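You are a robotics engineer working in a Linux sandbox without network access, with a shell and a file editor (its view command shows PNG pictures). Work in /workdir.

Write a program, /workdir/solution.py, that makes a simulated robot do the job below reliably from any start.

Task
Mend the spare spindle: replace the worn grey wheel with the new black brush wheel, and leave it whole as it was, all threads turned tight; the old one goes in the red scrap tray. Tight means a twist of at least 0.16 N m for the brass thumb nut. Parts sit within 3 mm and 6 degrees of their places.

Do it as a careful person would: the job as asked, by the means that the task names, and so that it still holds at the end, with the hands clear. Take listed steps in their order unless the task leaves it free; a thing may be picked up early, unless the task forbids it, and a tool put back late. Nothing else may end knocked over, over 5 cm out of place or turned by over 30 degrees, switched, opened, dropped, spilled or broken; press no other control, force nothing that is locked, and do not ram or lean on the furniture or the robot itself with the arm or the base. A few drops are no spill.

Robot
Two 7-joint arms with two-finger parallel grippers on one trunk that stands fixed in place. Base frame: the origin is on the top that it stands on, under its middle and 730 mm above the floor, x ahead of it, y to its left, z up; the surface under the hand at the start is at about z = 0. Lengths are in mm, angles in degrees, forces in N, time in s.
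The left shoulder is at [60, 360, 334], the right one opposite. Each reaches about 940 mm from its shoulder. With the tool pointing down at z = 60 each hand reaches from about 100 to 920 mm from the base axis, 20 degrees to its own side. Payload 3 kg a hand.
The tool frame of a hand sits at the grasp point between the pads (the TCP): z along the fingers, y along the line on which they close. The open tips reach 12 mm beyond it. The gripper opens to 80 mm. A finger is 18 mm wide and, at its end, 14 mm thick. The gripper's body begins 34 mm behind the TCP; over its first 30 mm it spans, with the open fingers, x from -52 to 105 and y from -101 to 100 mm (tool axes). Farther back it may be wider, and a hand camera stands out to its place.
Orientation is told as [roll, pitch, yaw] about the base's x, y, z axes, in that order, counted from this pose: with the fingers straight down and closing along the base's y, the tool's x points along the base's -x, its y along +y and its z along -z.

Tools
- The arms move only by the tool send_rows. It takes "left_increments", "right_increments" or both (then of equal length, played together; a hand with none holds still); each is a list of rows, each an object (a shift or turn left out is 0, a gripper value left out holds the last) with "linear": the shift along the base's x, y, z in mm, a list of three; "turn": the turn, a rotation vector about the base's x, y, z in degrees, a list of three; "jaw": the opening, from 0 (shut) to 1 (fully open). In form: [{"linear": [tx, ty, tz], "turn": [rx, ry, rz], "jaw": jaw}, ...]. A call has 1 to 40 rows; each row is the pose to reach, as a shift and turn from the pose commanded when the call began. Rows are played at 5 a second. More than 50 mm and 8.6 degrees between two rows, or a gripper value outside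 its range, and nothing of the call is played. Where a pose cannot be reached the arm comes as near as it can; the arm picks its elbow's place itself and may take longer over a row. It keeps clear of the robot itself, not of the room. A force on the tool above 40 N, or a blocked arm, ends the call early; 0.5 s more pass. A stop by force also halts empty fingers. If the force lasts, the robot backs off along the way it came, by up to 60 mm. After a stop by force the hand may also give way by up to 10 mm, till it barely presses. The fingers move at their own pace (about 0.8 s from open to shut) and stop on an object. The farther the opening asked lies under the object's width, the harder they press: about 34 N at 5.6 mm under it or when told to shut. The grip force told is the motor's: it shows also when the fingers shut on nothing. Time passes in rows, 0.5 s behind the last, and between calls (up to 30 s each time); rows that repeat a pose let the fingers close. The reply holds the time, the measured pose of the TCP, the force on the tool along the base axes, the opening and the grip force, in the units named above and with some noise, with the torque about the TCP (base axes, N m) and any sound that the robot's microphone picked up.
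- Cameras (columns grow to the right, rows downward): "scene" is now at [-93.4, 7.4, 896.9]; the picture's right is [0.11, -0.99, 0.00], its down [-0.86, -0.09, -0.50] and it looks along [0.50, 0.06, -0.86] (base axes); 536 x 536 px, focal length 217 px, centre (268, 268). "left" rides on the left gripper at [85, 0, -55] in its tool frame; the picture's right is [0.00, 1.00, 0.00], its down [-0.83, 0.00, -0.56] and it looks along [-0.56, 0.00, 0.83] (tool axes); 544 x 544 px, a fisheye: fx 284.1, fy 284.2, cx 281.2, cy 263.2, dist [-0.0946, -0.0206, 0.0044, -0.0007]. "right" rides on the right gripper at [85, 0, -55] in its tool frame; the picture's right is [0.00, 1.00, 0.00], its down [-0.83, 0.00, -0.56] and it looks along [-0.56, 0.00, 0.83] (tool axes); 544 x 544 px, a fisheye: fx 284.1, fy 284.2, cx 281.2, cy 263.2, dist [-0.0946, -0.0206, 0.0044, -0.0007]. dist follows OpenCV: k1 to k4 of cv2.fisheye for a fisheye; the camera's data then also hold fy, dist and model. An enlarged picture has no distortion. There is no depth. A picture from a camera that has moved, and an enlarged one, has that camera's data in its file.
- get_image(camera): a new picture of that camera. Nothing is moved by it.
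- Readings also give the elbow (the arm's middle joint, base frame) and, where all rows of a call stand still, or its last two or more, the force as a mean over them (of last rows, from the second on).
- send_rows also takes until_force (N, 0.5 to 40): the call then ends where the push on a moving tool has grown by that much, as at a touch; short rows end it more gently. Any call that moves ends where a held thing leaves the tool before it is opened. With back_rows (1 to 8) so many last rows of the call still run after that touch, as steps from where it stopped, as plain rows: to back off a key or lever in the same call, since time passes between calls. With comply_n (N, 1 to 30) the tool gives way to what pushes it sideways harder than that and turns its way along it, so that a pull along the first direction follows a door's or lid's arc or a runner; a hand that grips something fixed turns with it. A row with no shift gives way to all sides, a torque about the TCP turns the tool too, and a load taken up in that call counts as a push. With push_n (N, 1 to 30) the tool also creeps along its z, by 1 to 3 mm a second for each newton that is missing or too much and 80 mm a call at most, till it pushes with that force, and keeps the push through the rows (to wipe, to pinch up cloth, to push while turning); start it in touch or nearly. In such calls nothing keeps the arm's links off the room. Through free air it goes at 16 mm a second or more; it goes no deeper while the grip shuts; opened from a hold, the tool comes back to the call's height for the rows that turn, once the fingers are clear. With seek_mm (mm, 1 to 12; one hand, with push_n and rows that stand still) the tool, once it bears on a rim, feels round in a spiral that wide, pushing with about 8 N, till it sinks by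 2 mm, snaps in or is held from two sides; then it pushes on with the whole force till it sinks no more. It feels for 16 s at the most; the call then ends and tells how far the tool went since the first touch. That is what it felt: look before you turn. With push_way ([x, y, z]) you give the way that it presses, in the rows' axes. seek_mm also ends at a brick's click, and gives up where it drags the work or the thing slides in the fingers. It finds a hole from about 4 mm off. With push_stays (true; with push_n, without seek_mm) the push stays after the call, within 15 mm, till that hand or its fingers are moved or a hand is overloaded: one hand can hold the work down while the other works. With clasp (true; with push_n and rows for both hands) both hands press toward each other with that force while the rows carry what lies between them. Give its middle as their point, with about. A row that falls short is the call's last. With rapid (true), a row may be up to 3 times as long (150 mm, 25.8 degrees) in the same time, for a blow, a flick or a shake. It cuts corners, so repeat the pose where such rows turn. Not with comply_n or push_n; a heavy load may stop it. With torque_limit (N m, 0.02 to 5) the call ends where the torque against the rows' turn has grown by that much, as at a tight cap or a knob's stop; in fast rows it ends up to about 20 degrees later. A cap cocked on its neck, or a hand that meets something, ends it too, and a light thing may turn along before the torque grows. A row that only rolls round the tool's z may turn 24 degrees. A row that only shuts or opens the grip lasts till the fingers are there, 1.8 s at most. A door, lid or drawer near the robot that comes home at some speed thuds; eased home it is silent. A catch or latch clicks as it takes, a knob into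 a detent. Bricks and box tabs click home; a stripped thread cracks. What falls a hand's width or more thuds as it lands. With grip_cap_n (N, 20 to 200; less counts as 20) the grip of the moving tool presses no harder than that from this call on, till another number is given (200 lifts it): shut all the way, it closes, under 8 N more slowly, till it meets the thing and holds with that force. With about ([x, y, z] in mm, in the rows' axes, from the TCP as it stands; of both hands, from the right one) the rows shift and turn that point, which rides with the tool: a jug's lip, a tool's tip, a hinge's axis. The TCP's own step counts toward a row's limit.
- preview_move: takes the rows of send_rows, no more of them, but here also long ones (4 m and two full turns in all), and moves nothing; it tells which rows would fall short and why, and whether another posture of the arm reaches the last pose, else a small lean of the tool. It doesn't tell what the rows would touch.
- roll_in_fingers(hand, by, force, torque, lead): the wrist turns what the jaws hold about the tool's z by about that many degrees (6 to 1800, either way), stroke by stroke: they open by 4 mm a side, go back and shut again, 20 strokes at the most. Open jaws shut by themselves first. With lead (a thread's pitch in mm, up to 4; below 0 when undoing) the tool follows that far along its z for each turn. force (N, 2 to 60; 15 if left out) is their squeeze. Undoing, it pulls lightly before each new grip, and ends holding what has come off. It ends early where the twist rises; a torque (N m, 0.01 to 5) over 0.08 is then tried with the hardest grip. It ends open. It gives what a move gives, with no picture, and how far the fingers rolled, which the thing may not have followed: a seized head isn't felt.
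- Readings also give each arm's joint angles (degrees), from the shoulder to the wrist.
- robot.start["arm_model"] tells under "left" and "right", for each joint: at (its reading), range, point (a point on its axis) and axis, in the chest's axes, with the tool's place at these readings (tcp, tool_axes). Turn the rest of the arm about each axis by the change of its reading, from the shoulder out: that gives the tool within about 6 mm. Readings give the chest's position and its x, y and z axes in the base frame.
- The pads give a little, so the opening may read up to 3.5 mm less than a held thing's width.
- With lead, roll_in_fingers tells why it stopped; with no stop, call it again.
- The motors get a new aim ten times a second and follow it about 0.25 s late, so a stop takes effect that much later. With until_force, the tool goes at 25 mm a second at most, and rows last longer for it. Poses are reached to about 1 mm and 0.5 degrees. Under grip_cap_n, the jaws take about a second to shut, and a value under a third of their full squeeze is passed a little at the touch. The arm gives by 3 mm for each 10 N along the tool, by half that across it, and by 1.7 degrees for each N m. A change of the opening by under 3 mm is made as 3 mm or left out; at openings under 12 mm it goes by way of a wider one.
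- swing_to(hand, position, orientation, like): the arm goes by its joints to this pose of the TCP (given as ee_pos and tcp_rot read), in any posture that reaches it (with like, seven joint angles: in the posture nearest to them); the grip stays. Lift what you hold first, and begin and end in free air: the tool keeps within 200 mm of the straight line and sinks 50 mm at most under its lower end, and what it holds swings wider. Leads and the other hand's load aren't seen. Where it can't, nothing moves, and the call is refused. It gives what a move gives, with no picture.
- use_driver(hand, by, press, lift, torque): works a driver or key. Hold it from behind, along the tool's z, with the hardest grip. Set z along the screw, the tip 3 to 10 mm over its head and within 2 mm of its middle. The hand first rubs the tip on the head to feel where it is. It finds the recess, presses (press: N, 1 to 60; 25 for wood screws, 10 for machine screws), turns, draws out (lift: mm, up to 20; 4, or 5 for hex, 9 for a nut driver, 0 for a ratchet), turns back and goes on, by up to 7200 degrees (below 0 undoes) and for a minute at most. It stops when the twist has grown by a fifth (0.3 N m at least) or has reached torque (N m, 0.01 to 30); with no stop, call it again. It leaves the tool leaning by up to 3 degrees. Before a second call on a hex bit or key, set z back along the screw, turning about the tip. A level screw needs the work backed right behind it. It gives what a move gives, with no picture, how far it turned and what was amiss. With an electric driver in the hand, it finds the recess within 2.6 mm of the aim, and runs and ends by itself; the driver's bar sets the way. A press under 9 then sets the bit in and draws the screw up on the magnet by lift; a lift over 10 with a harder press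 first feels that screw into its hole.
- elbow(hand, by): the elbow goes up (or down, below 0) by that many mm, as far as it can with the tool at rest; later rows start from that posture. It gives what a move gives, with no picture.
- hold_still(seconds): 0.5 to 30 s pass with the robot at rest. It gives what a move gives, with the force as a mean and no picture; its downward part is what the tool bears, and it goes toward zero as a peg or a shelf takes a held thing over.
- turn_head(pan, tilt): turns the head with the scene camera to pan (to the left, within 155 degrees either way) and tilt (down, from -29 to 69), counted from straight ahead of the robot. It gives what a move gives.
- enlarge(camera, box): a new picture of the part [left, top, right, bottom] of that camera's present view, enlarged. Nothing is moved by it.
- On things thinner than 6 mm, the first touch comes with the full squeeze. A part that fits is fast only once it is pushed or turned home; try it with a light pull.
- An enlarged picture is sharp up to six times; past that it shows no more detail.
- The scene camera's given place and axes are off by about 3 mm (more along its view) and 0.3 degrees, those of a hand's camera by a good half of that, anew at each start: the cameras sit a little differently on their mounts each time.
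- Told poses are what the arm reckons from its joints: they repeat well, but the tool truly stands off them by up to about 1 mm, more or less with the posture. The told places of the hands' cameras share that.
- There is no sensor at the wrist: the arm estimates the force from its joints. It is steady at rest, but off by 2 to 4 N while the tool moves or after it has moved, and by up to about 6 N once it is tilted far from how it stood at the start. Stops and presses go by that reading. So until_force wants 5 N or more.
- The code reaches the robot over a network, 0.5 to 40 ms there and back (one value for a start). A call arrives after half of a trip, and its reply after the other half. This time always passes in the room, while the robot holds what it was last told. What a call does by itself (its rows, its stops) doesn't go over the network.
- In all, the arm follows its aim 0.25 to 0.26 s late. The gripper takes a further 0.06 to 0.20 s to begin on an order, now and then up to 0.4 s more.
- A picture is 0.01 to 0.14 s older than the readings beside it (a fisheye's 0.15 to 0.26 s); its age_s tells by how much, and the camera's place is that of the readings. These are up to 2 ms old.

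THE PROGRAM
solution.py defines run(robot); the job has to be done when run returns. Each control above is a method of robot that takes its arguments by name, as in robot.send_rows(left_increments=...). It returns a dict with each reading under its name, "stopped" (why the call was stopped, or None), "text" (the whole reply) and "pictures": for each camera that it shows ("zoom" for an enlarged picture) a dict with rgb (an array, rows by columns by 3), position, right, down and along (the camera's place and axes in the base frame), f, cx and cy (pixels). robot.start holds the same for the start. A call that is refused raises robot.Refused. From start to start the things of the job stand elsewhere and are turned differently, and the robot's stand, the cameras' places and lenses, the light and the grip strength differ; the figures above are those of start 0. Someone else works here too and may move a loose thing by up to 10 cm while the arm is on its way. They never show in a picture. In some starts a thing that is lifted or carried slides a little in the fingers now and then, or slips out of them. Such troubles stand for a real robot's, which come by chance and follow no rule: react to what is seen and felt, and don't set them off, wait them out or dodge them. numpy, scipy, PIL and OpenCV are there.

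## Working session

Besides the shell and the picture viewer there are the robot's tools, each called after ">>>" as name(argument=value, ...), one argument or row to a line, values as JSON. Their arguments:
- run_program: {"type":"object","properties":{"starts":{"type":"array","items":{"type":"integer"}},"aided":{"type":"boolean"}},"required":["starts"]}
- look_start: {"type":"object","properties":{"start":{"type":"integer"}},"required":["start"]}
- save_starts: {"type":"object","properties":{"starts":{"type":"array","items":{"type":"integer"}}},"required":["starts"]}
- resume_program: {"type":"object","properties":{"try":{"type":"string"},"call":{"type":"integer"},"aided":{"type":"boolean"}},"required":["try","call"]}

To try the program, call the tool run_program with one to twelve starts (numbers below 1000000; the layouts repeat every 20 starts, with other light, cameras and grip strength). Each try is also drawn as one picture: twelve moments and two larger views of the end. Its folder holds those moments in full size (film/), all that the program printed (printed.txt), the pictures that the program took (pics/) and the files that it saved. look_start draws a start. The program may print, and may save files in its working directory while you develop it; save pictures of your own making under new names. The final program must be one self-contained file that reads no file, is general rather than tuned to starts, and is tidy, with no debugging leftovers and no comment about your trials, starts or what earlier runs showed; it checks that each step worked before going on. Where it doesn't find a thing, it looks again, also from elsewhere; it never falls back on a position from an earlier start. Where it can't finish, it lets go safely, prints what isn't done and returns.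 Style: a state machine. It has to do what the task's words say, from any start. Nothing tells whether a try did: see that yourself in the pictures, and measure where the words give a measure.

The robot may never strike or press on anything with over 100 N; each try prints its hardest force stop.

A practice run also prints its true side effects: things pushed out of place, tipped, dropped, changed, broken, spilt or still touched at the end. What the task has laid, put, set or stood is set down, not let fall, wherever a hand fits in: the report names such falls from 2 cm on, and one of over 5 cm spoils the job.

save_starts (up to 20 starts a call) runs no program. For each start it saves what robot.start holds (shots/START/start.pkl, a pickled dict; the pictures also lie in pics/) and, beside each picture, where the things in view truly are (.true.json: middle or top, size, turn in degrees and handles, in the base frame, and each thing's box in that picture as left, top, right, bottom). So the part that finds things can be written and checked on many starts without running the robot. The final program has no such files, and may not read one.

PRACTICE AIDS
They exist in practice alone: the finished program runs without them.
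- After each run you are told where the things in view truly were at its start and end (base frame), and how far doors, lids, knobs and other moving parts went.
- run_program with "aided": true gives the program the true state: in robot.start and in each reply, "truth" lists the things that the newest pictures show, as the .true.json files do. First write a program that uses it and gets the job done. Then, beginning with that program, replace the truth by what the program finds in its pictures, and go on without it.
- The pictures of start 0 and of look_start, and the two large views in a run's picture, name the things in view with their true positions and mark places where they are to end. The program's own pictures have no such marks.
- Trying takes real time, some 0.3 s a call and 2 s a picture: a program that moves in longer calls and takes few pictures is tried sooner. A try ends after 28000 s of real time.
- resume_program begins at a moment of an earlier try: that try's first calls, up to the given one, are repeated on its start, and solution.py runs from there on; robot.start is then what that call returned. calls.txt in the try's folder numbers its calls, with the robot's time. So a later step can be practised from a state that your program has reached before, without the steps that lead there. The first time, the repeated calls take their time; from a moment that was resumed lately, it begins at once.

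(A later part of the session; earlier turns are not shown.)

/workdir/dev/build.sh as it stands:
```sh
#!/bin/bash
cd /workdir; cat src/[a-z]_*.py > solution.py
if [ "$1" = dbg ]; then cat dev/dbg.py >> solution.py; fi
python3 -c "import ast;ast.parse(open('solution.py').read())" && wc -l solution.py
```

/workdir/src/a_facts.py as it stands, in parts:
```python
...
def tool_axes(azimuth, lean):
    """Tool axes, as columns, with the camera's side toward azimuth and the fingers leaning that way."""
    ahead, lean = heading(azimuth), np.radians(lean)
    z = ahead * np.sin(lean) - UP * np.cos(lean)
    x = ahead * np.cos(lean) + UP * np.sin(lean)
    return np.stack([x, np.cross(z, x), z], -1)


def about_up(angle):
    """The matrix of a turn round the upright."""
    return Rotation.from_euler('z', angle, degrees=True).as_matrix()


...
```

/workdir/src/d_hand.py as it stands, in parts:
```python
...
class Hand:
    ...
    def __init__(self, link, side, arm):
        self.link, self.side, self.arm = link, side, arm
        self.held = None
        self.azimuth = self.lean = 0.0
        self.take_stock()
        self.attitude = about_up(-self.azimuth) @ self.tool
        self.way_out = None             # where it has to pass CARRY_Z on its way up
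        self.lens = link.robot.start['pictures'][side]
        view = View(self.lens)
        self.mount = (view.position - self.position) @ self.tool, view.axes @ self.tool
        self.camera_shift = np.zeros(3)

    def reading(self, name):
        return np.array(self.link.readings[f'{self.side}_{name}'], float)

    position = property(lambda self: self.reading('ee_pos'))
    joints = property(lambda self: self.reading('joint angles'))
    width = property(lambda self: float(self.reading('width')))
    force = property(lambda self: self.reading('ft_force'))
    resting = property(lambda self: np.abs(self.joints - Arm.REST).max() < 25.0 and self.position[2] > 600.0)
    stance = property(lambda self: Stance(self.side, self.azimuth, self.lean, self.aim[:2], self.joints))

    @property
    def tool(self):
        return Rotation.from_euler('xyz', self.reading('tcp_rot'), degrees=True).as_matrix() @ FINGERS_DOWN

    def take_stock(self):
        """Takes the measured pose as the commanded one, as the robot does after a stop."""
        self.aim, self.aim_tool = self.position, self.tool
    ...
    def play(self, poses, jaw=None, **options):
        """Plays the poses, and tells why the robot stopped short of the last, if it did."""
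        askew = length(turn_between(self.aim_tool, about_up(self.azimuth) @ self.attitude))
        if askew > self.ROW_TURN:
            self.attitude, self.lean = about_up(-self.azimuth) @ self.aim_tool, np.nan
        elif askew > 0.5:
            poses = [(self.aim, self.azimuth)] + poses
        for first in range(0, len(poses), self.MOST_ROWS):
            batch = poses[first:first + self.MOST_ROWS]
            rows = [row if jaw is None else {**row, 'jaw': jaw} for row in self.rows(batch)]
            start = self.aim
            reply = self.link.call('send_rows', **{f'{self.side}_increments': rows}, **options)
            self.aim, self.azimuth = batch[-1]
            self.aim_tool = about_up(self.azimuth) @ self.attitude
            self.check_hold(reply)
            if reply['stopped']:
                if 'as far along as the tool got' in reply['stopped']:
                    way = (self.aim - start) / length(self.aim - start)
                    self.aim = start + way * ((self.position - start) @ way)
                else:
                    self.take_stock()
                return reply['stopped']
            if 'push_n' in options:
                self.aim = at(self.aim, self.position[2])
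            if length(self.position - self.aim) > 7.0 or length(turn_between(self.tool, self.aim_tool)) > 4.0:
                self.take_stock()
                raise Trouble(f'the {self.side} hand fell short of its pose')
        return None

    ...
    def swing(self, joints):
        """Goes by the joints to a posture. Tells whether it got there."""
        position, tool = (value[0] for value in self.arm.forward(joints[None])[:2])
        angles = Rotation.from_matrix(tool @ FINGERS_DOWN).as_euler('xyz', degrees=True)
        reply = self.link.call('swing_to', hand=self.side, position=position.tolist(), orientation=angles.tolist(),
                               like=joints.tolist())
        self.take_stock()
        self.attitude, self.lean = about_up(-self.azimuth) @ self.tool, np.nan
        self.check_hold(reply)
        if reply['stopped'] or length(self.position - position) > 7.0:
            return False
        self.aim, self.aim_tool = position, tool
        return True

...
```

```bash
        if not self.surveyed:
            return self.survey
        if not self.axis:
            return self.sight_shaft
        for part in [BLACK] + AS_FOUND:
            if part not in stack and part not in self.bench.loose:
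                self.part = part
                return self.search
        if not self.laid_out:
            return self.lay_out
        if stack != MENDED[:len(stack)]:
            self.part = stack[-1]
            return self.undo_nut if self.part is NUT else self.take_off
        if stack != MENDED or not self.scrapped:
            self.part = MENDED[len(stack)] if self.scrapped else GREY
            return self.pick_up
        if not self.tight:
            return self.tighten
        return None if self.inspected else self.inspect

    # ---- getting about

    def swing(self, hand, goal):
        """Swings a hand to a posture by a clear route. Tells whether it got there."""
        hand.rise(SWING_Z)
        load = hand.held.radius if hand.held else 0.0
        route = self.planner.route(hand.side, hand.joints, goal, load) if self.bench.mapped else [goal]
        for posture in route or []:
            before, held = hand.joints, hand.held
            try:
                if not hand.swing(posture):
                    hand.swing(before)
                    return False
            except Trouble:
                if hand.held is not held:
                    raise
                return False
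        return bool(route)

    def rest_arms(self, but=None):
        """Takes the arms out of each other's way, and out of the head camera's view of the table."""
        for hand in self.hands.values():
            if hand is not but and not hand.resting and not self.swing(hand, Arm.REST):
                hand.travel(at(0.8 * hand.aim[:2] + 0.2 * hand.arm.shoulder + [30.0, 0.0], hand.aim[2] + 80.0))
                if not self.swing(hand, Arm.REST):
                    raise Trouble(f'the {hand.side} arm does not get to its rest')

    def stand(self, stances, xy, z):
        """Takes up the first stance from which the robot agrees to come down to z, and waits at CARRY_Z."""
        for stance in stances[:3] + stances[3:33:3]:
            hand = self.hands[stance.side]
            self.rest_arms(but=hand)
            self.hand = hand
            if self.swing(hand, stance.joints):
                hand.adopt(stance)
                way = [at(stance.place, CARRY_Z), hand.place_for(xy, min(z + HOVER, CARRY_Z)), hand.place_for(xy, z)]
                if hand.can_follow(*[(point, stance.azimuth) for point in way]):
                    hand.travel(way[0], jaw=None if hand.held else 1.0)
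                    return stance
        raise Trouble('no stance reaches the place')

    def stand_at_spindle(self, lean):
        """Brings the main hand over the shaft, in the same stance each time for a lean."""
        low = self.bench.top_of(BLACK) + BLACK.grip if lean else NUT_TOP_Z + NUT.grip
        stances = [self.stance[lean]] if lean in self.stance else self.planner.stances(
            ['left'], self.bench.spindle, low, [lean], ('spindle',), turn=0.0 if lean else self.STROKE)
        self.stance[lean] = self.stand(stances, self.axis.get(lean, self.bench.spindle), low)

    def carry_to(self, options, z):
        """Carries the held part to the first (place, azimuth) at which the robot agrees to lower it to z."""
        hand = self.hand
        for place, azimuth in itertools.islice(options, 12):
            goal = grip_place(place, azimuth, hand.lean)
            if hand.can_follow((at(goal, CARRY_Z), azimuth), (at(goal, z), azimuth)):
                hand.travel((at(goal, CARRY_Z), azimuth))
                return place
        return None

    def ways_to_spindle(self, stance, part):
        """For carrying a part over the shaft, with the hand facing as it has to: the best azimuth and its ease."""
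        facing = self.stance[part.lean].azimuth + self.STROKE * (part is NUT)
        azimuths = stance.azimuth + wrapped(facing - stance.azimuth) + np.array([0.0, -360.0, 360.0])
        ease = self.planner.carries(stance, part, np.tile(self.axis[part.lean], (3, 1)), azimuths,
                                    self.bench.top_of(part) + part.grip, ('spindle',))
        return azimuths[ease.argmax()], ease.max()

    def carry_to_spindle(self):
        hand, part = self.main, self.main.held
        azimuth, ease = self.ways_to_spindle(hand.stance, part)
        z = self.bench.top_of(part) + part.grip
        if ease < Planner.LEAST_EASE or self.carry_to([(self.axis[part.lean], azimuth)], z) is None:
            self.stand_at_spindle(part.lean)
            if part is NUT:
                hand.roll(self.STROKE, turn=hand.ROW_TURN)

    def fitting_stances(self, part, top):
        """Stances in which the main hand takes a loose part as it is to be fitted, the best first."""
        stances = self.planner.stances(['left'], top, top[2] + part.grip, [part.lean], self.bench.under(part, top),
                                       self.stance[part.lean].joints)
        return [stance for stance in stances if stance.ease > Planner.FAIR_EASE]

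    def set_down(self, floor):
        """Lowers the held part till it stands, lets go and rises. Tells whether it got down to the floor."""
        hand, part = self.hand, self.hand.held
        z = floor + part.height + part.grip
        hand.travel(at(hand.aim, z + HOVER))
        if hand.feel_to(z + 6.0, 8.0, hand.SLIDE_STEP):
            hand.feel_to(z - 0.5, 6.0, hand.TOUCH_STEP)
        down = hand.position[2] < z + (13.0 if self.firm else 20.0)
        if down:
            hand.set_jaw(1.0)
        hand.rise()
        return down

    # ---- looking

    def gauge(self, part, guess, reach, rises=(0.0,)):
        """Looks closely at a part's top: the view and the top's middle, or None for that."""
        view = self.hand.look(guess, part.hub + reach + 6.0)
        share, top = gauge_top(view, part, guess, reach, rises)
        return view, top if share > self.GAUGED else None

    def gauge_nut(self):
        """The height of the top of the nut on its thread."""
        _, top = self.gauge(NUT, at(self.axis[NUT.lean], NUT_TOP_Z), 5.0, np.arange(-2.0, 13.0, 2.0))
        if top is None or length(top[:2] - self.axis[NUT.lean]) > 4.0:
            raise Trouble('the nut is not seen on the shaft')
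        return top[2]

    def head_view(self):
        """The whole table as the head sees it past the resting arms."""
        self.rest_arms()
        self.link.call('turn_head', pan=0.0, tilt=66.0)
        self.link.call('hold_still', seconds=0.5)
        return View(self.link.picture('scene'))

    def head_tiles(self, whole):
        for y in (-130.0, 260.0, -480.0):
            centre = np.array([330.0, y, 0.0])
            yield View(self.link.picture('scene', whole.box_round(centre, 300.0))), centre

    def spot_loose(self, part, view, centre, reach, floors=(0.0,)):
        """Notes where a part lies, if the view shows it within reach of the centre, at one of these levels."""
        bench = self.bench

        def allowed(points):
            ground = at(points, 10.0)
            others = [length(points - top) > 25.0 for other, top in bench.loose.items() if other is not part]
            stack = (length(points[..., :2] - bench.spindle) > 45.0) | (points[..., 2] > bench.top_of_stack())
            return np.all([bench.off_room(ground) > -10.0, stack, *others], 0)

        score, top = max((spot_part(view, part, at(centre, floor + part.height), reach, allowed) for floor in floors),
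                         key=lambda entry: entry[0] - 0.002 * entry[1][2])
        if score > self.SURE:
            bench.loose[part] = top
        return score > self.SURE

    def see_loose(self, part, reach=130.0):
        """Looks for a part round the place where it was last known. Tells how far from there it is."""
        known = self.bench.loose.pop(part)
        view, floor = self.hand.look(known, reach + 30.0), known[2] - part.height
        if not self.spot_loose(part, view, known, reach, {0.0, floor, floor + 12.0}):
            raise Trouble(f'the {part.name} is not where it was')
        return length(self.bench.loose[part] - known)

    def see_tray(self):
        """Looks for the tray round the place where it was last known. Tells how far from there it is."""
        known = at(self.bench.tray, TRAY_HEIGHT - 5.0)
        score, tray, yaw = spot_tray(self.hand.look(known), known, 130.0)
        if score < 0.35:
            self.surveyed = False
            raise Trouble('the scrap tray is not where it was')
        self.bench.tray, self.bench.tray_yaw = tray[:2], yaw
        return length(tray - known)

    def seen_on_spindle(self, part):
        """Looks whether a part has fallen back on the spindle, and notes where it is."""
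        bench = self.bench
        self.stand_at_spindle(part.lean)
        axis, seat = self.axis[part.lean], bench.top_of_stack()
        view = self.hand.look(at(axis, seat), 90.0)
        if not self.spot_loose(part, view, axis, 55.0, {seat, seat - DISC_DEPTH, SHAFT_TIP_Z - 2.0}):
            return False
        top = bench.loose[part]
        if length(top[:2] - axis) < 5.0 and top[2] < seat + part.height + 3.0 and part is not NUT:
            del bench.loose[part]
            bench.stack.append(part)
        return True

    # ---- states that find things

    def survey(self):
        """Finds the table, the leaflet, the tray and the spindle."""
        bench, whole = self.bench, self.head_view()
        (bench.far_edge, bench.left_edge, bench.right_edge), (bench.leaflet, bench.leaflet_yaw) = spot_table(whole)
        score, tray, yaw = spot_tray(whole, np.array([350.0, 0.0, TRAY_HEIGHT / 2]), 600.0)
        if score < self.SURE:
            raise Trouble('the scrap tray is not seen')
        bench.tray, bench.tray_yaw = tray[:2], yaw
        if not self.axis:
            tiles = list(self.head_tiles(whole))
            score, top = max((spot_spindle(view, centre, 330.0, lambda points: bench.off_room(at(points, 0.0)) > 30.0)
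                              for view, centre in tiles), key=lambda entry: entry[0])
            if score < 0.3:
                raise Trouble('the spindle is not seen')
            bench.spindle, self.stance = top[:2], {}
            any(self.spot_loose(BLACK, view, centre, 400.0) for view, centre in tiles)
        self.surveyed = True
        return self.choose

    def sight_shaft(self):
        """Looks at the nut from several sides, for the shaft's axis and for the camera's place on the hand."""
        hand, bench = self.main, self.bench
        hand.camera_shift, self.surveyed = np.zeros(3), False
        self.stand_at_spindle(NUT.lean)
        view, top = self.gauge(NUT, at(bench.spindle, NUT_TOP_Z), 28.0, (-4.0, 0.0, 4.0))
        if top is None:
            raise Trouble('the nut is not seen')
        bench.spindle = along_ray(view, top, NUT_TOP_Z)[:2]
        sightings = []
        for height, turn in ((60.0, 0.0), (60.0, 180.0), (18.0, 0.0), (18.0, -180.0)):
            if turn:
                hand.roll(turn)
            else:
                hand.travel(at(bench.spindle, NUT_TOP_Z + height))
            view, top = self.gauge(NUT, at(bench.spindle, NUT_TOP_Z), 16.0, (-6.0, -3.0, 0.0, 3.0, 6.0))
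            if top is None:
                raise Trouble('the nut is not seen')
            sightings.append((view, hand.tool, top))
        bench.spindle, hand.camera_shift = sight_axis(sightings)
        self.stand_at_spindle(LEAN)
        hand.travel(hand.place_for(bench.spindle, NUT_TOP_Z + 20.0))
        view, top = self.gauge(NUT, at(bench.spindle, NUT_TOP_Z), 6.0)
        if top is None or length(top - at(bench.spindle, NUT_TOP_Z)) > 4.0:
            raise Trouble('the views of the nut disagree')
        self.axis = {NUT.lean: bench.spindle, LEAN: along_ray(view, top, NUT_TOP_Z)[:2]}
        self.surveyed = True
        return self.choose

    def search(self):
        """Looks for a part that is not where it was known to be: under the hand, on the spindle, all over."""
        bench, part, hand, floors = self.bench, self.part, self.hand, (0.0, 12.0, 24.0)
        here = at(hand.aim, 0.0)
        if length(here[:2] - bench.spindle) < 80.0 and self.seen_on_spindle(part):
            return self.choose
        if not hand.resting and self.spot_loose(part, hand.look(here, 180.0), here, 150.0, floors):
            return self.choose
        if any(self.spot_loose(part, *tile, 400.0, floors) for tile in self.head_tiles(self.head_view())):
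            return self.choose
        if self.seen_on_spindle(part):
            return self.choose
        for x, y in itertools.product((240.0, 480.0), np.arange(bench.right_edge + 170.0, bench.left_edge, 240.0)):
            centre = np.array([x, y, 0.0])
            stances = self.planner.stances(self.hands, centre, CARRY_Z, [LEAN / 2])
            if stances:
                self.stand(stances, centre, CARRY_Z)
                if self.spot_loose(part, self.hand.look(centre, 220.0), centre, 200.0, floors):
                    return self.choose
        self.troubles[self.search, part] += self.MOST_TROUBLES // 2
        raise Trouble(f'the {part.name} is not seen')

    def lay_out(self):
        """Sees to it that the main hand can take the new wheel, and keeps the room for that free."""
        top = self.bench.loose[BLACK]
        stances = self.fitting_stances(BLACK, top)
        if not stances:
            self.part = BLACK
            return self.pick_up
        azimuth = stances[0].azimuth
        self.bench.kept = [top - 75.0 * heading(azimuth) + side * heading(azimuth + 90.0) for side in (-55.0, 55.0)]
        self.laid_out = True
        return self.choose

    # ---- states that take the spindle apart

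    def undo_nut(self):
        """Turns the nut up its thread, stroke by stroke, till a light pull lifts it."""
        hand, axis, rise = self.main, self.axis[NUT.lean], PITCH * self.STROKE / 360.0
        top = self.reach_for_nut()
        while top < SHAFT_TIP_Z + NUT.height + 3.0:
            self.turn_nut(self.STROKE, rise)
            top += rise
            if top > SHAFT_TIP_Z + NUT.height - 4.0:
                if hand.feel_to(top + NUT.grip + 5.0, 6.0, 1.0):
                    return self.lift_off
                hand.play([(at(axis, top + NUT.grip), hand.azimuth)])
            hand.set_jaw(self.AJAR)
            hand.roll(-self.STROKE)
        raise Trouble('the nut has not come free')

    def reach_for_nut(self):
        """Sets the open fingers round the nut on its thread. Gives the height of its top."""
        hand = self.main
        self.stand_at_spindle(NUT.lean)
        top = self.gauge_nut()
        hand.travel(at(self.axis[NUT.lean], top + 16.0), jaw=self.AJAR)
        if not hand.feel_to(top + NUT.grip, 10.0, hand.SLIDE_STEP):
            raise Trouble('the fingers met something beside the nut')
        return top

    def turn_nut(self, angle, rise):
        self.main.set_jaw(0.0)
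        if not self.main.grips(NUT):
            raise Trouble('the fingers missed the nut')
        if self.main.roll(angle, rise):
            raise Trouble('the stroke was stopped')

    def take_off(self):
        """Grips the uppermost part by its hub."""
        hand, part = self.main, self.part
        self.stand_at_spindle(LEAN)
        z = self.bench.top_of(part) + part.grip
        hand.travel(hand.place_for(self.axis[LEAN], SHAFT_TIP_Z + 22.0))
        if not hand.feel_to(z, 12.0, hand.SLIDE_STEP) and hand.position[2] > z + 2.0:
            raise Trouble('the hand met something beside the shaft')
        if not hand.take(part):
            raise Trouble(f'the fingers missed the {part.name}')
        return self.lift_off

    def lift_off(self):
        """Draws the gripped part up the shaft and off it."""
        hand, part = self.main, self.bench.stack.pop()
        hand.held, self.firm = part, True
        if not hand.slide(SHAFT_TIP_Z + part.height + part.grip + 6.0):
            hand.set_jaw(1.0)
            self.bench.stack.append(part)
            raise Trouble(f'the {part.name} sticks on the shaft')
        hand.rise()
        return self.choose

    # ---- states that move loose parts

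    def parkings(self):
        """Places and azimuths for setting the held part down, so that the main hand can take it again."""
        hand, part = self.hand, self.hand.held
        options = self.planner.parkings(hand.stance, part)
        if part is GREY or (hand is self.main and hand.lean == part.lean):
            yield from options[:3] + options[3::5]
        else:
            for place in list(dict.fromkeys(tuple(place) for place, _ in options))[:40]:
                if len(self.fitting_stances(part, at(place, part.height))) > 2:
                    yield from [option for option in options if tuple(option[0]) == place][:2]

    def park(self):
        """Stands the held part on a free place of the table."""
        hand, part, bench = self.hand, self.hand.held, self.bench
        z = part.height + part.grip
        place = self.carry_to(self.parkings(), z)
        if place is None:
            for place in self.planner.free_places(part)[0]:
                stances = self.planner.stances([hand.side], place, z, [hand.lean], (part,), hand.joints)
                if stances and (part is GREY or self.fitting_stances(part, at(place, part.height))):
                    break
            else:
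                raise Trouble(f'no free place for the {part.name} is in reach')
            hand.way_out = self.stand(stances, place, z).place
            hand.travel(hand.place_for(place, z + HOVER))
        if not self.set_down(0.0):
            bench.taken.append(place)
            raise Trouble('something lies on the place')
        bench.loose[part] = at(place, part.height)
        self.see_loose(part)
        return self.choose

    def scrap(self):
        """Lays the worn wheel in the tray."""
        hand, bench = self.hand, self.bench
        z = TRAY_FLOOR + GREY.height + GREY.grip
        azimuths = hand.azimuth + np.arange(-180.0, 181.0, 15.0)
        ease = self.planner.carries(hand.stance, GREY, np.tile(bench.tray, (len(azimuths), 1)), azimuths, z, ('tray',))
        order = np.argsort(np.abs(azimuths - hand.azimuth) / 400.0 - ease)
        if self.carry_to([(bench.tray, azimuths[i]) for i in order if ease[i] > Planner.LEAST_EASE], z) is None:
            stances = self.planner.stances([hand.side], bench.tray, z, [hand.lean], ('tray', GREY), hand.joints)
            if not stances:
                return self.park
            self.stand(stances, bench.tray, z)
        hand.travel(hand.place_for(bench.tray, z + HOVER))
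        if self.see_tray() > 25.0:
            hand.rise()
            return self.scrap
        hand.travel(hand.place_for(bench.tray, z + HOVER))
        if not self.set_down(TRAY_FLOOR):
            raise Trouble('the worn wheel met something over the tray')
        bench.loose[GREY] = at(bench.tray, TRAY_FLOOR + GREY.height)
        self.see_loose(GREY)
        self.see_tray()
        self.scrapped = bench.in_tray(bench.loose[GREY], GREY)
        return self.choose

    def pick_up(self):
        """Takes a loose part: with the main hand as it is to be fitted, or else in any way, to stand it elsewhere."""
        part, bench = self.part, self.bench
        top = bench.loose[part]
        z, stances = top[2] + part.grip, self.fitting_stances(part, top)
        if not stances or self.troubles[self.pick_up, part] % 3 == 2:
            stances = self.planner.stances(self.hands, top, z, {part.lean, part.lean / 2, 0.0}, bench.under(part, top))
        elif part is not GREY:
            stances[:15] = sorted(stances[:15], key=lambda stance: self.ways_to_spindle(stance, part)[1] < 0.3)
        stance, hand = self.stand(stances, top[:2], z), self.hand
        if self.see_loose(part) > 25.0:
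            return self.pick_up
        hand.way_out, top = stance.place, bench.loose[part]
        hand.travel(hand.place_for(top, top[2] + part.grip + HOVER))
        view, seen = self.gauge(part, top, 12.0, (-8.0, -4.0, 0.0, 4.0, 8.0))
        if seen is None:
            raise Trouble(f'the {part.name} is not under the hand')
        top = seen if abs(seen[2] - top[2]) > (2.5 if hand is self.main else 5.0) else along_ray(view, seen, top[2])
        z = top[2] + part.grip
        hand.travel(hand.place_for(top, z + 25.0))
        if hand.feel_to(z + 4.0, 8.0, hand.SLIDE_STEP):
            hand.feel_to(z, 6.0, hand.TOUCH_STEP)
        if hand.position[2] > z + 3.0 or not hand.take(part):
            raise Trouble(f'the fingers missed the {part.name}')
        del bench.loose[part]
        self.firm = True
        hand.rise()
        return self.choose

    # ---- states that put the spindle together

    def over_shaft(self):
        """Sets the held part's bore just over the shaft's tip. Gives the way from the TCP to its top."""
        hand, part = self.main, self.main.held
        self.carry_to_spindle()
        usual = -hand.place_for(np.zeros(2), part.grip)
        _, top = self.gauge(part, hand.position + usual, 9.0, np.arange(-8.0, 5.0, 2.0))
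        if top is None or length(top - hand.position - usual) > 4.5:
            self.firm = False
            raise Trouble(f'the {part.name} has shifted in the fingers')
        offset = top - hand.position
        hand.travel(at(self.axis[part.lean], SHAFT_TIP_Z + part.height + 4.0) - offset)
        return offset

    def put_on(self):
        """Slides the held part down the shaft to its seat."""
        hand, part = self.main, self.main.held
        seat = self.bench.top_of(part) - self.over_shaft()[2]
        over = hand.aim
        for nudge in [np.zeros(3), *(1.5 * heading(np.arange(0.0, 360.0, 90.0)))]:
            if nudge.any():
                hand.travel(at(hand.aim, over[2]), over + nudge)
            if hand.feel_to(over[2] - 12.0, 7.0, hand.TOUCH_STEP):
                break
        else:
            self.firm = False
            raise Trouble(f'the {part.name} does not go over the shaft')
        if hand.slide(seat + 4.0):
            hand.feel_to(seat - 1.0, 6.0, hand.TOUCH_STEP)
        if hand.position[2] > seat + 11.0:
            self.firm = False
            raise Trouble(f'the {part.name} sticks on the shaft')
        hand.set_jaw(1.0)
        self.bench.stack.append(part)
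        hand.travel(at(hand.aim, max(hand.aim[2] + 15.0, SHAFT_TIP_Z)))
        _, top = self.gauge(part, at(self.axis[LEAN], self.bench.top_of(part)), 4.0, (0.0, 3.0, 6.0, 9.0))
        if top is not None and top[2] > self.bench.top_of(part) + 3.0:
            print(f'the {part.name} looks {top[2] - self.bench.top_of(part):.1f} mm high')
        hand.rise()
        return self.choose

    def start_nut(self):
        """Sets the nut on the shaft and turns it till a light pull no longer lifts it."""
        hand = self.main
        self.over_shaft()
        hand.feel_to(hand.aim[2] - 8.0, 5.0, 1.0)
        hand.roll(-self.STROKE, pivot=self.axis[NUT.lean], turn=12.0, push_n=5.0)
        if hand.feel_to(hand.aim[2] + 5.0, 6.0, 1.0):
            raise Trouble('the thread has not caught')
        hand.set_jaw(self.AJAR)
        self.bench.stack.append(NUT)
        return self.choose

    def tighten(self):
        """Runs the nut down, and twists it till the wrist has felt the twist twice over."""
        hand, fall = self.main, PITCH * self.STROKE / 360.0
        top = self.reach_for_nut()
        while top > NUT_TOP_Z + 1.0:
            share = min(1.0, (top - NUT_TOP_Z - 0.7) / fall)
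            hand.roll(share * self.STROKE)
            self.turn_nut(-share * self.STROKE, -share * fall)
            top -= share * fall
            hand.set_jaw(self.AJAR)
        felt = 0
        for _ in range(8):
            reply = self.link.call('roll_in_fingers', hand=hand.side, by=180.0, force=40.0, torque=self.TWIST, lead=PITCH)
            hand.take_stock()
            felt = felt + 1 if 'twist' in (reply['stopped'] or '') else 0
            if felt == 2:
                self.tight = True
                hand.set_jaw(1.0)
                return self.choose
        raise Trouble('the nut has not come tight')

    def inspect(self):
        """Checks that the nut is as low as it was, and that the worn wheel still lies in the tray."""
        bench, self.part = self.bench, GREY
        self.stand_at_spindle(NUT.lean)
        excess = self.gauge_nut() - NUT_TOP_Z
        if excess > 1.5:
            self.tight = False
            raise Trouble(f'the nut stands {excess:.1f} mm too high')
        tray = at(bench.tray, TRAY_FLOOR + GREY.height)
        self.stand(self.planner.stances(['left'], tray, CARRY_Z, [LEAN / 2], near=self.main.joints), tray, CARRY_Z)
        self.see_tray()
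        self.scrapped = False
        self.see_loose(GREY)
        self.scrapped = self.inspected = bench.in_tray(bench.loose[GREY], GREY)
        return self.choose

    # ---- states for when things go wrong, and for the end

    def recover(self):
        """Gets the hand clear after a step that went wrong."""
        hand = self.hand
        if not hand.held:
            hand.set_jaw(1.0)
        if hand.aim[2] < CARRY_Z - 15.0:
            at_shaft = length(hand.aim[:2] - self.bench.spindle) < 20.0
            hand.slide(CARRY_Z - 10.0 if at_shaft else hand.aim[2] + 15.0)
        hand.rise()
        return self.choose

    def finish(self):
        """Puts down what is held, takes the hands clear, and tells what is not done."""
        for step in (self.recover, self.park, lambda: self.set_down(0.0), self.rest_arms):
            try:
                if self.hand.held or step in (self.recover, self.rest_arms):
                    step()
            except Trouble as trouble:
                print(f'finish: {trouble}')
        undone = [f'the {part.name} is not on the spindle' for part in MENDED if part not in self.bench.stack]
        undone += ['the worn wheel is not in the tray'] * (not self.scrapped) + ['the nut is not tight'] * (not self.tight)
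        print('Not done: ' + '; '.join(undone) if undone else 'The spindle is mended.')


def run(robot):
    Job(robot).run()
E
python3 - <<'E'
C='/workdir/src/c_plan.py'
s=open(C).read()
s=s.replace('''    taken: list = field(default_factory=list)       # places where something unknown was felt
''','''    taken: list = field(default_factory=list)       # places where something unknown was felt
    kept: list = field(default_factory=list)        # places that a hand will need

    mapped = property(lambda self: self.spindle is not None)
''')
s=s.replace('''    def off_spindle(self, points):''','''    def top_of_stack(self):
        return self.top_of(self.stack[-1]) if self.stack else SHOULDER_Z

    def in_tray(self, top, part):
        """Whether a part with its top there lies flat on the tray's floor."""
        offset = at(top[:2] - self.tray, 0.0)
        far = max(abs(offset @ heading(self.tray_yaw + turn)) for turn in (0.0, 90.0))
        return far < TRAY_HALF - part.radius + 4.0 and top[2] < TRAY_FLOOR + part.height + 6.0

    def under(self, part, top):
        """The part and what it lies on: the things that a hand which takes it comes near."""
        on_spindle = top[2] > self.top_of_stack() and length(top[:2] - self.spindle) < DISC_RADIUS + 10.0
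        return (part,) + ('spindle',) * bool(on_spindle) + ('tray',) * bool(self.off_tray(at(top, 0.0)) < 0.0)

    def off_spindle(self, points):''')
s=s.replace('''                                  bench.off_things(points, (part,))]) - part.radius
''','''                                  bench.off_things(points, (part,))]
                                 + [length(points - at(xy, 0.0)) - 35.0 for xy in bench.kept]) - part.radius
''')
open(C,'w').write(s)
A='/workdir/src/a_facts.py'
s=open(A).read()
i=s.index('class Slipped'); j=s.index('# ---------------------------------------------------------------------------- geometry')
s=s[:i]+s[j:]
open(A,'w').write(s)
D='/workdir/dev/dbg.py'
s=open(D).read()
s=s.replace("for _n in 'survey sight_shaft undo_nut take_off park","for _n in 'survey sight_shaft lay_out undo_nut take_off lift_off park")
s=s.replace("""'q',[round(x) for x in r[side+'_joint angles']] if name=='swing_to' else '',""","""('q',[round(x) for x in r[side+'_joint angles']],'dq',round(np.abs(np.array(k['like'])-r[side+'_joint angles']).max())) if name=='swing_to' else '',""")
s=s.replace("' | '.join(e[:170] for e in ex))","' | '.join(e[:130] for e in ex if not e.startswith('stops so far') or r['stopped']))")
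s=s.replace("""_DATA.append(dict(f=name,""","""_DATA.append(dict(png=cv2.imencode('.png',view.picture['rgb'][...,::-1])[1] if _J[0].now in('search',) or out[0]<0.6 else None,f=name,""")
s=s.replace("def run(robot):","""_rec=Job.recover
def _recover(self):
    out=_rec(self)
    if _T and self.part is not None and not self.hand.held:
        r=self.link.robot.get_image(camera=self.hand.side); _N[0]+=1
        for x in (r['truth']['things'] if isinstance(r['truth'],dict) else r['truth']):
            if x['name']==self.part.name: _log('!! TRUTH',x['name'],x['centre'],'tilt',x['tilt'],x['foot_top_z'],'hand',self.hand.position)
    return out
_recover.__name__='recover'; Job.recover=_recover
def run(robot):""")
open(D,'w').write(s)
E
dev/build.sh dbg; grep -n "left the tool" runs/014_start10/log.txt | head -1 | cut -c1-250
```

```text
1514 solution.py
237:  #265 381s send r  p [326.1, -453.1, 214.2] F [0.3, -1.0, -0.7] w 0.0 ff 28.1 q  heard: thud | stopped in row 8 (right hand): the held thing left the tool; the commanded pose is now the measured one
```

```bash
cd /workdir; python3 - <<'E'
def sub(f,a,b):
    s=open(f).read(); assert s.count(a)==1,(f,a,s.count(a)); open(f,'w').write(s.replace(a,b))
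H='src/d_hand.py'
sub(H,"            self.attitude, self.lean = about_up(-self.azimuth) @ self.aim_tool, np.nan\n","            self.attitude = about_up(-self.azimuth) @ self.aim_tool\n")
sub(H,"        self.attitude, self.lean = about_up(-self.azimuth) @ self.tool, np.nan\n","        self.attitude = about_up(-self.azimuth) @ self.tool\n")
sub(H,"    stance = property(","    square = property(lambda self: np.allclose(self.attitude, tool_axes(0.0, self.lean)))\n    stance = property(")
J='src/e_job.py'
sub(J,"itertools.islice(options, 12):","itertools.islice(options, 12 if hand.square else 0):")
E
dev/build.sh dbg; cat > dev/sumlog.sh <<'E'
#!/bin/bash
# usage: sumlog.sh 015
cd /workdir
for d in $(ls -d runs/$1_start* | sort -V); do
  echo "--- $d  $(grep '^==' $d/log.txt | tail -1 | cut -d' ' -f2- | sed 's/.* t=/t=/')  refused:$(grep -c REFUSED $d/log.txt) dq>15:$(grep -o "'dq', [0-9]*" $d/log.txt | awk '$2>15' | wc -l) heldswing:$(grep ' swin ' $d/log.txt | grep -c 'ff [1-9][0-9]') 40N:$(grep -c 'passed its limit' $d/log.txt) leant:$(grep -c 'leant' $d/log.txt)"
  grep '^!!\|Error' $d/log.txt | cut -c1-170 | head -${2:-12}
done
E
chmod +x dev/sumlog.sh
```

```text
1515 solution.py
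```

>>> run_program(
  starts=[0,10,17,12,3,6,19,11,7,14],
  aided=true,
)

```text
start 0: the program ran to its end; ended at 475 s after 354 calls; force stops 0; side effects: none; picture: runs/015_start0/film.png
truly, at the start (base frame, mm): black brush wheel middle [199.0, -290.0, 15.0], turned -84.0 degrees; brown brush wheel middle [185.0, -45.0, 85.0], turned -90.0 degrees; calico mop middle [185.0, -45.0, 131.0], turned -90.0 degrees; clamp flange middle [185.0, -45.0, 151.0], turned -90.0 degrees; brass thumb nut middle [185.0, -45.0, 164.0], turned -90.0 degrees; worn grey wheel middle [185.0, -45.0, 55.0], turned -90.0 degrees; spindle scrap top [275.0, 285.0, 4.0], turned -90.0 degrees; leaflet middle [507.0, -148.0, 133.0], turned -93.0 degrees
truly, at the end (base frame, mm): black brush wheel middle [185.0, -45.0, 55.0], turned -64.0 degrees; brown brush wheel middle [185.0, -45.0, 85.0], turned -110.0 degrees; calico mop middle [185.0, -45.0, 131.0], turned -79.0 degrees; clamp flange middle [186.0, -45.0, 151.0], turned -90.0 degrees; brass thumb nut middle [238.0, -189.0, 9.0], turned -95.0 degrees; worn grey wheel middle [273.0, 286.0, 19.0], turned -105.0 degrees; spindle scrap top [275.0, 285.0, 4.0], turned -90.0 degrees
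pick_up: the brass thumb nut is not under the hand
pick_up: no stance reaches the place
pick_up: no stance reaches the place
pick_up: no stance reaches the place
pick_up: no stance reaches the place
pick_up: no stance reaches the place
pick_up: no stance reaches the place
pick_up: no stance reaches the place
Not done: the brass thumb nut is not on the spindle; the nut is not tight

start 10: the program ran to its end; ended at 650 s after 426 calls; force stops 0; side effects: none; picture: runs/015_start10/film.png
truly, at the start (base frame, mm): black brush wheel middle [289.0, -499.0, 15.0], turned 14.0 degrees; brown brush wheel middle [285.0, -145.0, 85.0], turned -90.0 degrees; calico mop middle [285.0, -145.0, 131.0], turned -90.0 degrees; clamp flange middle [285.0, -145.0, 151.0], turned -90.0 degrees; brass thumb nut middle [285.0, -145.0, 164.0], turned -90.0 degrees; worn grey wheel middle [285.0, -145.0, 55.0], turned -90.0 degrees; spindle scrap top [375.0, 185.0, 4.0], turned -90.0 degrees; leaflet middle [563.0, -142.0, 133.0], turned -105.0 degrees
truly, at the end (base frame, mm): black brush wheel middle [286.0, -145.0, 55.0], turned 54.0 degrees; brown brush wheel middle [285.0, -145.0, 85.0], turned -77.0 degrees; calico mop middle [285.0, -145.0, 131.0], turned -80.0 degrees; clamp flange middle [286.0, -145.0, 151.0], turned -85.0 degrees; brass thumb nut middle [285.0, -145.0, 164.0], turned -39.0 degrees; worn grey wheel middle [371.0, 185.0, 19.0], turned -90.0 degrees; spindle scrap top [375.0, 185.0, 4.0], turned -90.0 degrees
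park: the black brush wheel slipped out
The spindle is mended.

start 17: the program ran to its end; ended at 735 s after 486 calls; force stops 0; side effects: none; picture: runs/015_start17/film.png
truly, at the start (base frame, mm): black brush wheel middle [337.0, -343.0, 15.0], turned 106.0 degrees; brown brush wheel middle [235.0, -195.0, 85.0], turned -90.0 degrees; calico mop middle [235.0, -195.0, 131.0], turned -90.0 degrees; clamp flange middle [235.0, -195.0, 151.0], turned -90.0 degrees; brass thumb nut middle [235.0, -195.0, 164.0], turned -90.0 degrees; worn grey wheel middle [235.0, -195.0, 55.0], turned -90.0 degrees; spindle scrap top [325.0, 135.0, 4.0], turned -90.0 degrees; leaflet middle [523.0, -200.0, 133.0], turned -92.0 degrees
truly, at the end (base frame, mm): black brush wheel middle [235.0, -195.0, 55.0], turned 55.0 degrees; brown brush wheel middle [235.0, -195.0, 85.0], turned -46.0 degrees; calico mop middle [235.0, -195.0, 131.0], turned -18.0 degrees; clamp flange middle [235.0, -195.0, 151.0], turned -24.0 degrees; brass thumb nut middle [325.0, -30.0, 9.0], turned 75.0 degrees; worn grey wheel middle [322.0, 135.0, 19.0], turned -90.0 degrees; spindle scrap top [325.0, 135.0, 4.0], turned -90.0 degrees
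pick_up: the brass thumb nut slipped out
start_nut: the thread has not caught
start_nut: the thread has not caught
start_nut: the thread has not caught
start_nut: the brass thumb nut has shifted in the fingers
start_nut: the thread has not caught
start_nut: the thread has not caught
start_nut: the thread has not caught
start_nut: the thread has not caught
Not done: the brass thumb nut is not on the spindle; the nut is not tight

start 12: the program ran to its end; ended at 648 s after 411 calls; force stops 0; side effects: none; picture: runs/015_start12/film.png
truly, at the start (base frame, mm): black brush wheel middle [111.0, -218.0, 15.0], turned 70.0 degrees; brown brush wheel middle [235.0, 5.0, 85.0], turned -90.0 degrees; calico mop middle [235.0, 5.0, 131.0], turned -90.0 degrees; clamp flange middle [235.0, 5.0, 151.0], turned -90.0 degrees; brass thumb nut middle [235.0, 5.0, 164.0], turned -90.0 degrees; worn grey wheel middle [235.0, 5.0, 55.0], turned -90.0 degrees; spindle scrap top [325.0, 335.0, 4.0], turned -90.0 degrees; leaflet middle [510.0, 12.0, 133.0], turned -96.0 degrees
truly, at the end (base frame, mm): black brush wheel middle [235.0, 5.0, 55.0], turned 40.0 degrees; brown brush wheel middle [235.0, 5.0, 85.0], turned -79.0 degrees; calico mop middle [236.0, 5.0, 131.0], turned -44.0 degrees; clamp flange middle [236.0, 5.0, 151.0], turned -101.0 degrees; brass thumb nut middle [235.0, 5.0, 164.0], turned -51.0 degrees; worn grey wheel middle [319.0, 333.0, 19.0], turned -90.0 degrees; spindle scrap top [325.0, 335.0, 4.0], turned -90.0 degrees
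lift_off: the worn grey wheel slipped out
The spindle is mended.

start 3: the program ran to its end; ended at 345 s after 241 calls; force stops 0; side effects: none; picture: runs/015_start3/film.png
truly, at the start (base frame, mm): black brush wheel middle [403.0, -383.0, 15.0], turned 179.0 degrees; brown brush wheel middle [285.0, -145.0, 85.0], turned -90.0 degrees; calico mop middle [285.0, -145.0, 131.0], turned -90.0 degrees; clamp flange middle [285.0, -145.0, 151.0], turned -90.0 degrees; brass thumb nut middle [285.0, -145.0, 164.0], turned -90.0 degrees; worn grey wheel middle [285.0, -145.0, 55.0], turned -90.0 degrees; spindle scrap top [375.0, 185.0, 4.0], turned -90.0 degrees; red scrap tray middle [375.0, 185.0, 15.0], turned -90.0 degrees; leaflet middle [619.0, -228.0, 133.0], turned -93.0 degrees
truly, at the end (base frame, mm): black brush wheel middle [403.0, -383.0, 15.0], turned 179.0 degrees; brown brush wheel middle [285.0, -146.0, 85.0], turned -90.0 degrees; calico mop middle [285.0, -146.0, 131.0], turned -90.0 degrees; clamp flange middle [266.0, 505.0, 24.0], turned 88.0 degrees; brass thumb nut middle [430.0, -25.0, 9.0], turned -85.0 degrees; worn grey wheel middle [285.0, -146.0, 55.0], turned -90.0 degrees; spindle scrap top [375.0, 185.0, 4.0], turned -90.0 degrees
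park: the clamp flange slipped out
search: the clamp flange is not seen
search: the clamp flange is not seen
Not done: the black brush wheel is not on the spindle; the clamp flange is not on the spindle; the brass thumb nut is not on the spindle; the worn wheel is not in the tray; the nut is not tight

start 6: the program ran to its end; ended at 609 s after 394 calls; force stops 0; side effects: none; picture: runs/015_start6/film.png
truly, at the start (base frame, mm): black brush wheel middle [307.0, -368.0, 15.0], turned 52.0 degrees; brown brush wheel middle [235.0, -195.0, 85.0], turned -90.0 degrees; calico mop middle [235.0, -195.0, 131.0], turned -90.0 degrees; clamp flange middle [235.0, -195.0, 151.0], turned -90.0 degrees; brass thumb nut middle [235.0, -195.0, 164.0], turned -90.0 degrees; worn grey wheel middle [235.0, -195.0, 55.0], turned -90.0 degrees; spindle scrap top [325.0, 135.0, 4.0], turned -90.0 degrees; leaflet middle [553.0, -374.0, 133.0], turned -90.0 degrees
truly, at the end (base frame, mm): black brush wheel middle [235.0, -195.0, 55.0], turned 22.0 degrees; brown brush wheel middle [235.0, -195.0, 85.0], turned 49.0 degrees; calico mop middle [235.0, -195.0, 131.0], turned -83.0 degrees; clamp flange middle [235.0, -195.0, 151.0], turned -79.0 degrees; brass thumb nut middle [235.0, -195.0, 164.0], turned -97.0 degrees; worn grey wheel middle [322.0, 134.0, 19.0], turned -88.0 degrees; spindle scrap top [325.0, 135.0, 4.0], turned -90.0 degrees
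The spindle is mended.

start 19: the program ran to its end; ended at 646 s after 436 calls; force stops 0; side effects: none; picture: runs/015_start19/film.png
truly, at the start (base frame, mm): black brush wheel middle [252.0, -357.0, 15.0], turned 124.0 degrees; brown brush wheel middle [285.0, -145.0, 85.0], turned -90.0 degrees; calico mop middle [285.0, -145.0, 131.0], turned -90.0 degrees; clamp flange middle [285.0, -145.0, 151.0], turned -90.0 degrees; brass thumb nut middle [285.0, -145.0, 164.0], turned -90.0 degrees; worn grey wheel middle [285.0, -145.0, 55.0], turned -90.0 degrees; spindle scrap top [375.0, 185.0, 4.0], turned -90.0 degrees; leaflet middle [512.0, -200.0, 133.0], turned -84.0 degrees; red scrap tray middle [375.0, 185.0, 15.0], turned -90.0 degrees
truly, at the end (base frame, mm): black brush wheel middle [285.0, -145.0, 55.0], turned 164.0 degrees; brown brush wheel middle [285.0, -145.0, 85.0], turned -39.0 degrees; calico mop middle [286.0, -145.0, 131.0], turned -89.0 degrees; clamp flange middle [285.0, -145.0, 151.0], turned -89.0 degrees; brass thumb nut middle [285.0, -145.0, 164.0], turned -92.0 degrees; worn grey wheel middle [375.0, 185.0, 19.0], turned -90.0 degrees; spindle scrap top [375.0, 185.0, 4.0], turned -90.0 degrees
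put_on: the calico mop sticks on the shaft
The spindle is mended.

start 11: the program ran to its end; ended at 639 s after 433 calls; force stops 0; side effects: none; picture: runs/015_start11/film.png
truly, at the start (base frame, mm): black brush wheel middle [278.0, -286.0, 15.0], turned -119.0 degrees; brown brush wheel middle [285.0, -95.0, 85.0], turned -90.0 degrees; calico mop middle [285.0, -95.0, 131.0], turned -90.0 degrees; clamp flange middle [285.0, -95.0, 151.0], turned -90.0 degrees; brass thumb nut middle [285.0, -95.0, 164.0], turned -90.0 degrees; worn grey wheel middle [285.0, -95.0, 55.0], turned -90.0 degrees; spindle scrap top [375.0, 235.0, 4.0], turned -90.0 degrees; leaflet middle [577.0, -120.0, 133.0], turned -83.0 degrees
truly, at the end (base frame, mm): black brush wheel middle [285.0, -95.0, 55.0], turned -106.0 degrees; brown brush wheel middle [285.0, -95.0, 85.0], turned -30.0 degrees; calico mop middle [285.0, -95.0, 131.0], turned -90.0 degrees; clamp flange middle [285.0, -95.0, 151.0], turned -105.0 degrees; brass thumb nut middle [285.0, -95.0, 164.0], turned -41.0 degrees; worn grey wheel middle [370.0, 236.0, 19.0], turned -90.0 degrees; spindle scrap top [375.0, 235.0, 4.0], turned -90.0 degrees
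park: the brass thumb nut is not where it was
The spindle is mended.

start 7: the program ran to its end; ended at 147 s after 109 calls; force stops 0; side effects: none; picture: runs/015_start7/film.png
truly, at the start (base frame, mm): black brush wheel middle [246.0, -263.0, 15.0], turned -170.0 degrees; brown brush wheel middle [285.0, -95.0, 85.0], turned -90.0 degrees; calico mop middle [285.0, -95.0, 131.0], turned -90.0 degrees; clamp flange middle [285.0, -95.0, 151.0], turned -90.0 degrees; brass thumb nut middle [285.0, -95.0, 164.0], turned -90.0 degrees; worn grey wheel middle [285.0, -95.0, 55.0], turned -90.0 degrees; spindle scrap top [375.0, 235.0, 4.0], turned -90.0 degrees; leaflet middle [521.0, -114.0, 133.0], turned -78.0 degrees; red scrap tray middle [375.0, 235.0, 15.0], turned -90.0 degrees
truly, at the end (base frame, mm): black brush wheel middle [246.0, -263.0, 15.0], turned -170.0 degrees; brown brush wheel middle [285.0, -95.0, 85.0], turned -90.0 degrees; calico mop middle [285.0, -95.0, 131.0], turned -90.0 degrees; clamp flange middle [285.0, -95.0, 151.0], turned -90.0 degrees; brass thumb nut middle [150.0, -149.0, 9.0], turned -88.0 degrees; worn grey wheel middle [285.0, -95.0, 55.0], turned -90.0 degrees; spindle scrap top [375.0, 235.0, 4.0], turned -90.0 degrees; leaflet middle [521.0, -114.0, 133.0], turned -78.0 degrees
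take_off: the left hand fell short of its pose
take_off: the left hand fell short of its pose
take_off: the left hand fell short of its pose
take_off: the left hand fell short of its pose
take_off: the left hand fell short of its pose
take_off: the left hand fell short of its pose
take_off: the left hand fell short of its pose
take_off: the left hand fell short of its pose
finish: the left hand fell short of its pose
Not done: the black brush wheel is not on the spindle; the brass thumb nut is not on the spindle; the worn wheel is not in the tray; the nut is not tight

start 14: the program ran to its end; ended at 644 s after 416 calls; force stops 0; side effects: none; picture: runs/015_start14/film.png
truly, at the start (base frame, mm): black brush wheel middle [267.0, -194.0, 15.0], turned -64.0 degrees; brown brush wheel middle [235.0, -45.0, 85.0], turned -90.0 degrees; calico mop middle [235.0, -45.0, 131.0], turned -90.0 degrees; clamp flange middle [235.0, -45.0, 151.0], turned -90.0 degrees; brass thumb nut middle [235.0, -45.0, 164.0], turned -90.0 degrees; worn grey wheel middle [235.0, -45.0, 55.0], turned -90.0 degrees; spindle scrap top [325.0, 285.0, 4.0], turned -90.0 degrees; leaflet middle [486.0, -74.0, 133.0], turned -88.0 degrees
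truly, at the end (base frame, mm): black brush wheel middle [235.0, -45.0, 55.0], turned 16.0 degrees; brown brush wheel middle [235.0, -45.0, 85.0], turned -89.0 degrees; calico mop middle [235.0, -46.0, 131.0], turned -79.0 degrees; clamp flange middle [235.0, -46.0, 151.0], turned -100.0 degrees; brass thumb nut middle [235.0, -45.0, 164.0], turned -162.0 degrees; worn grey wheel middle [323.0, 285.0, 19.0], turned -104.0 degrees; spindle scrap top [325.0, 285.0, 4.0], turned -90.0 degrees
lift_off: the worn grey wheel slipped out
The spindle is mended.
```

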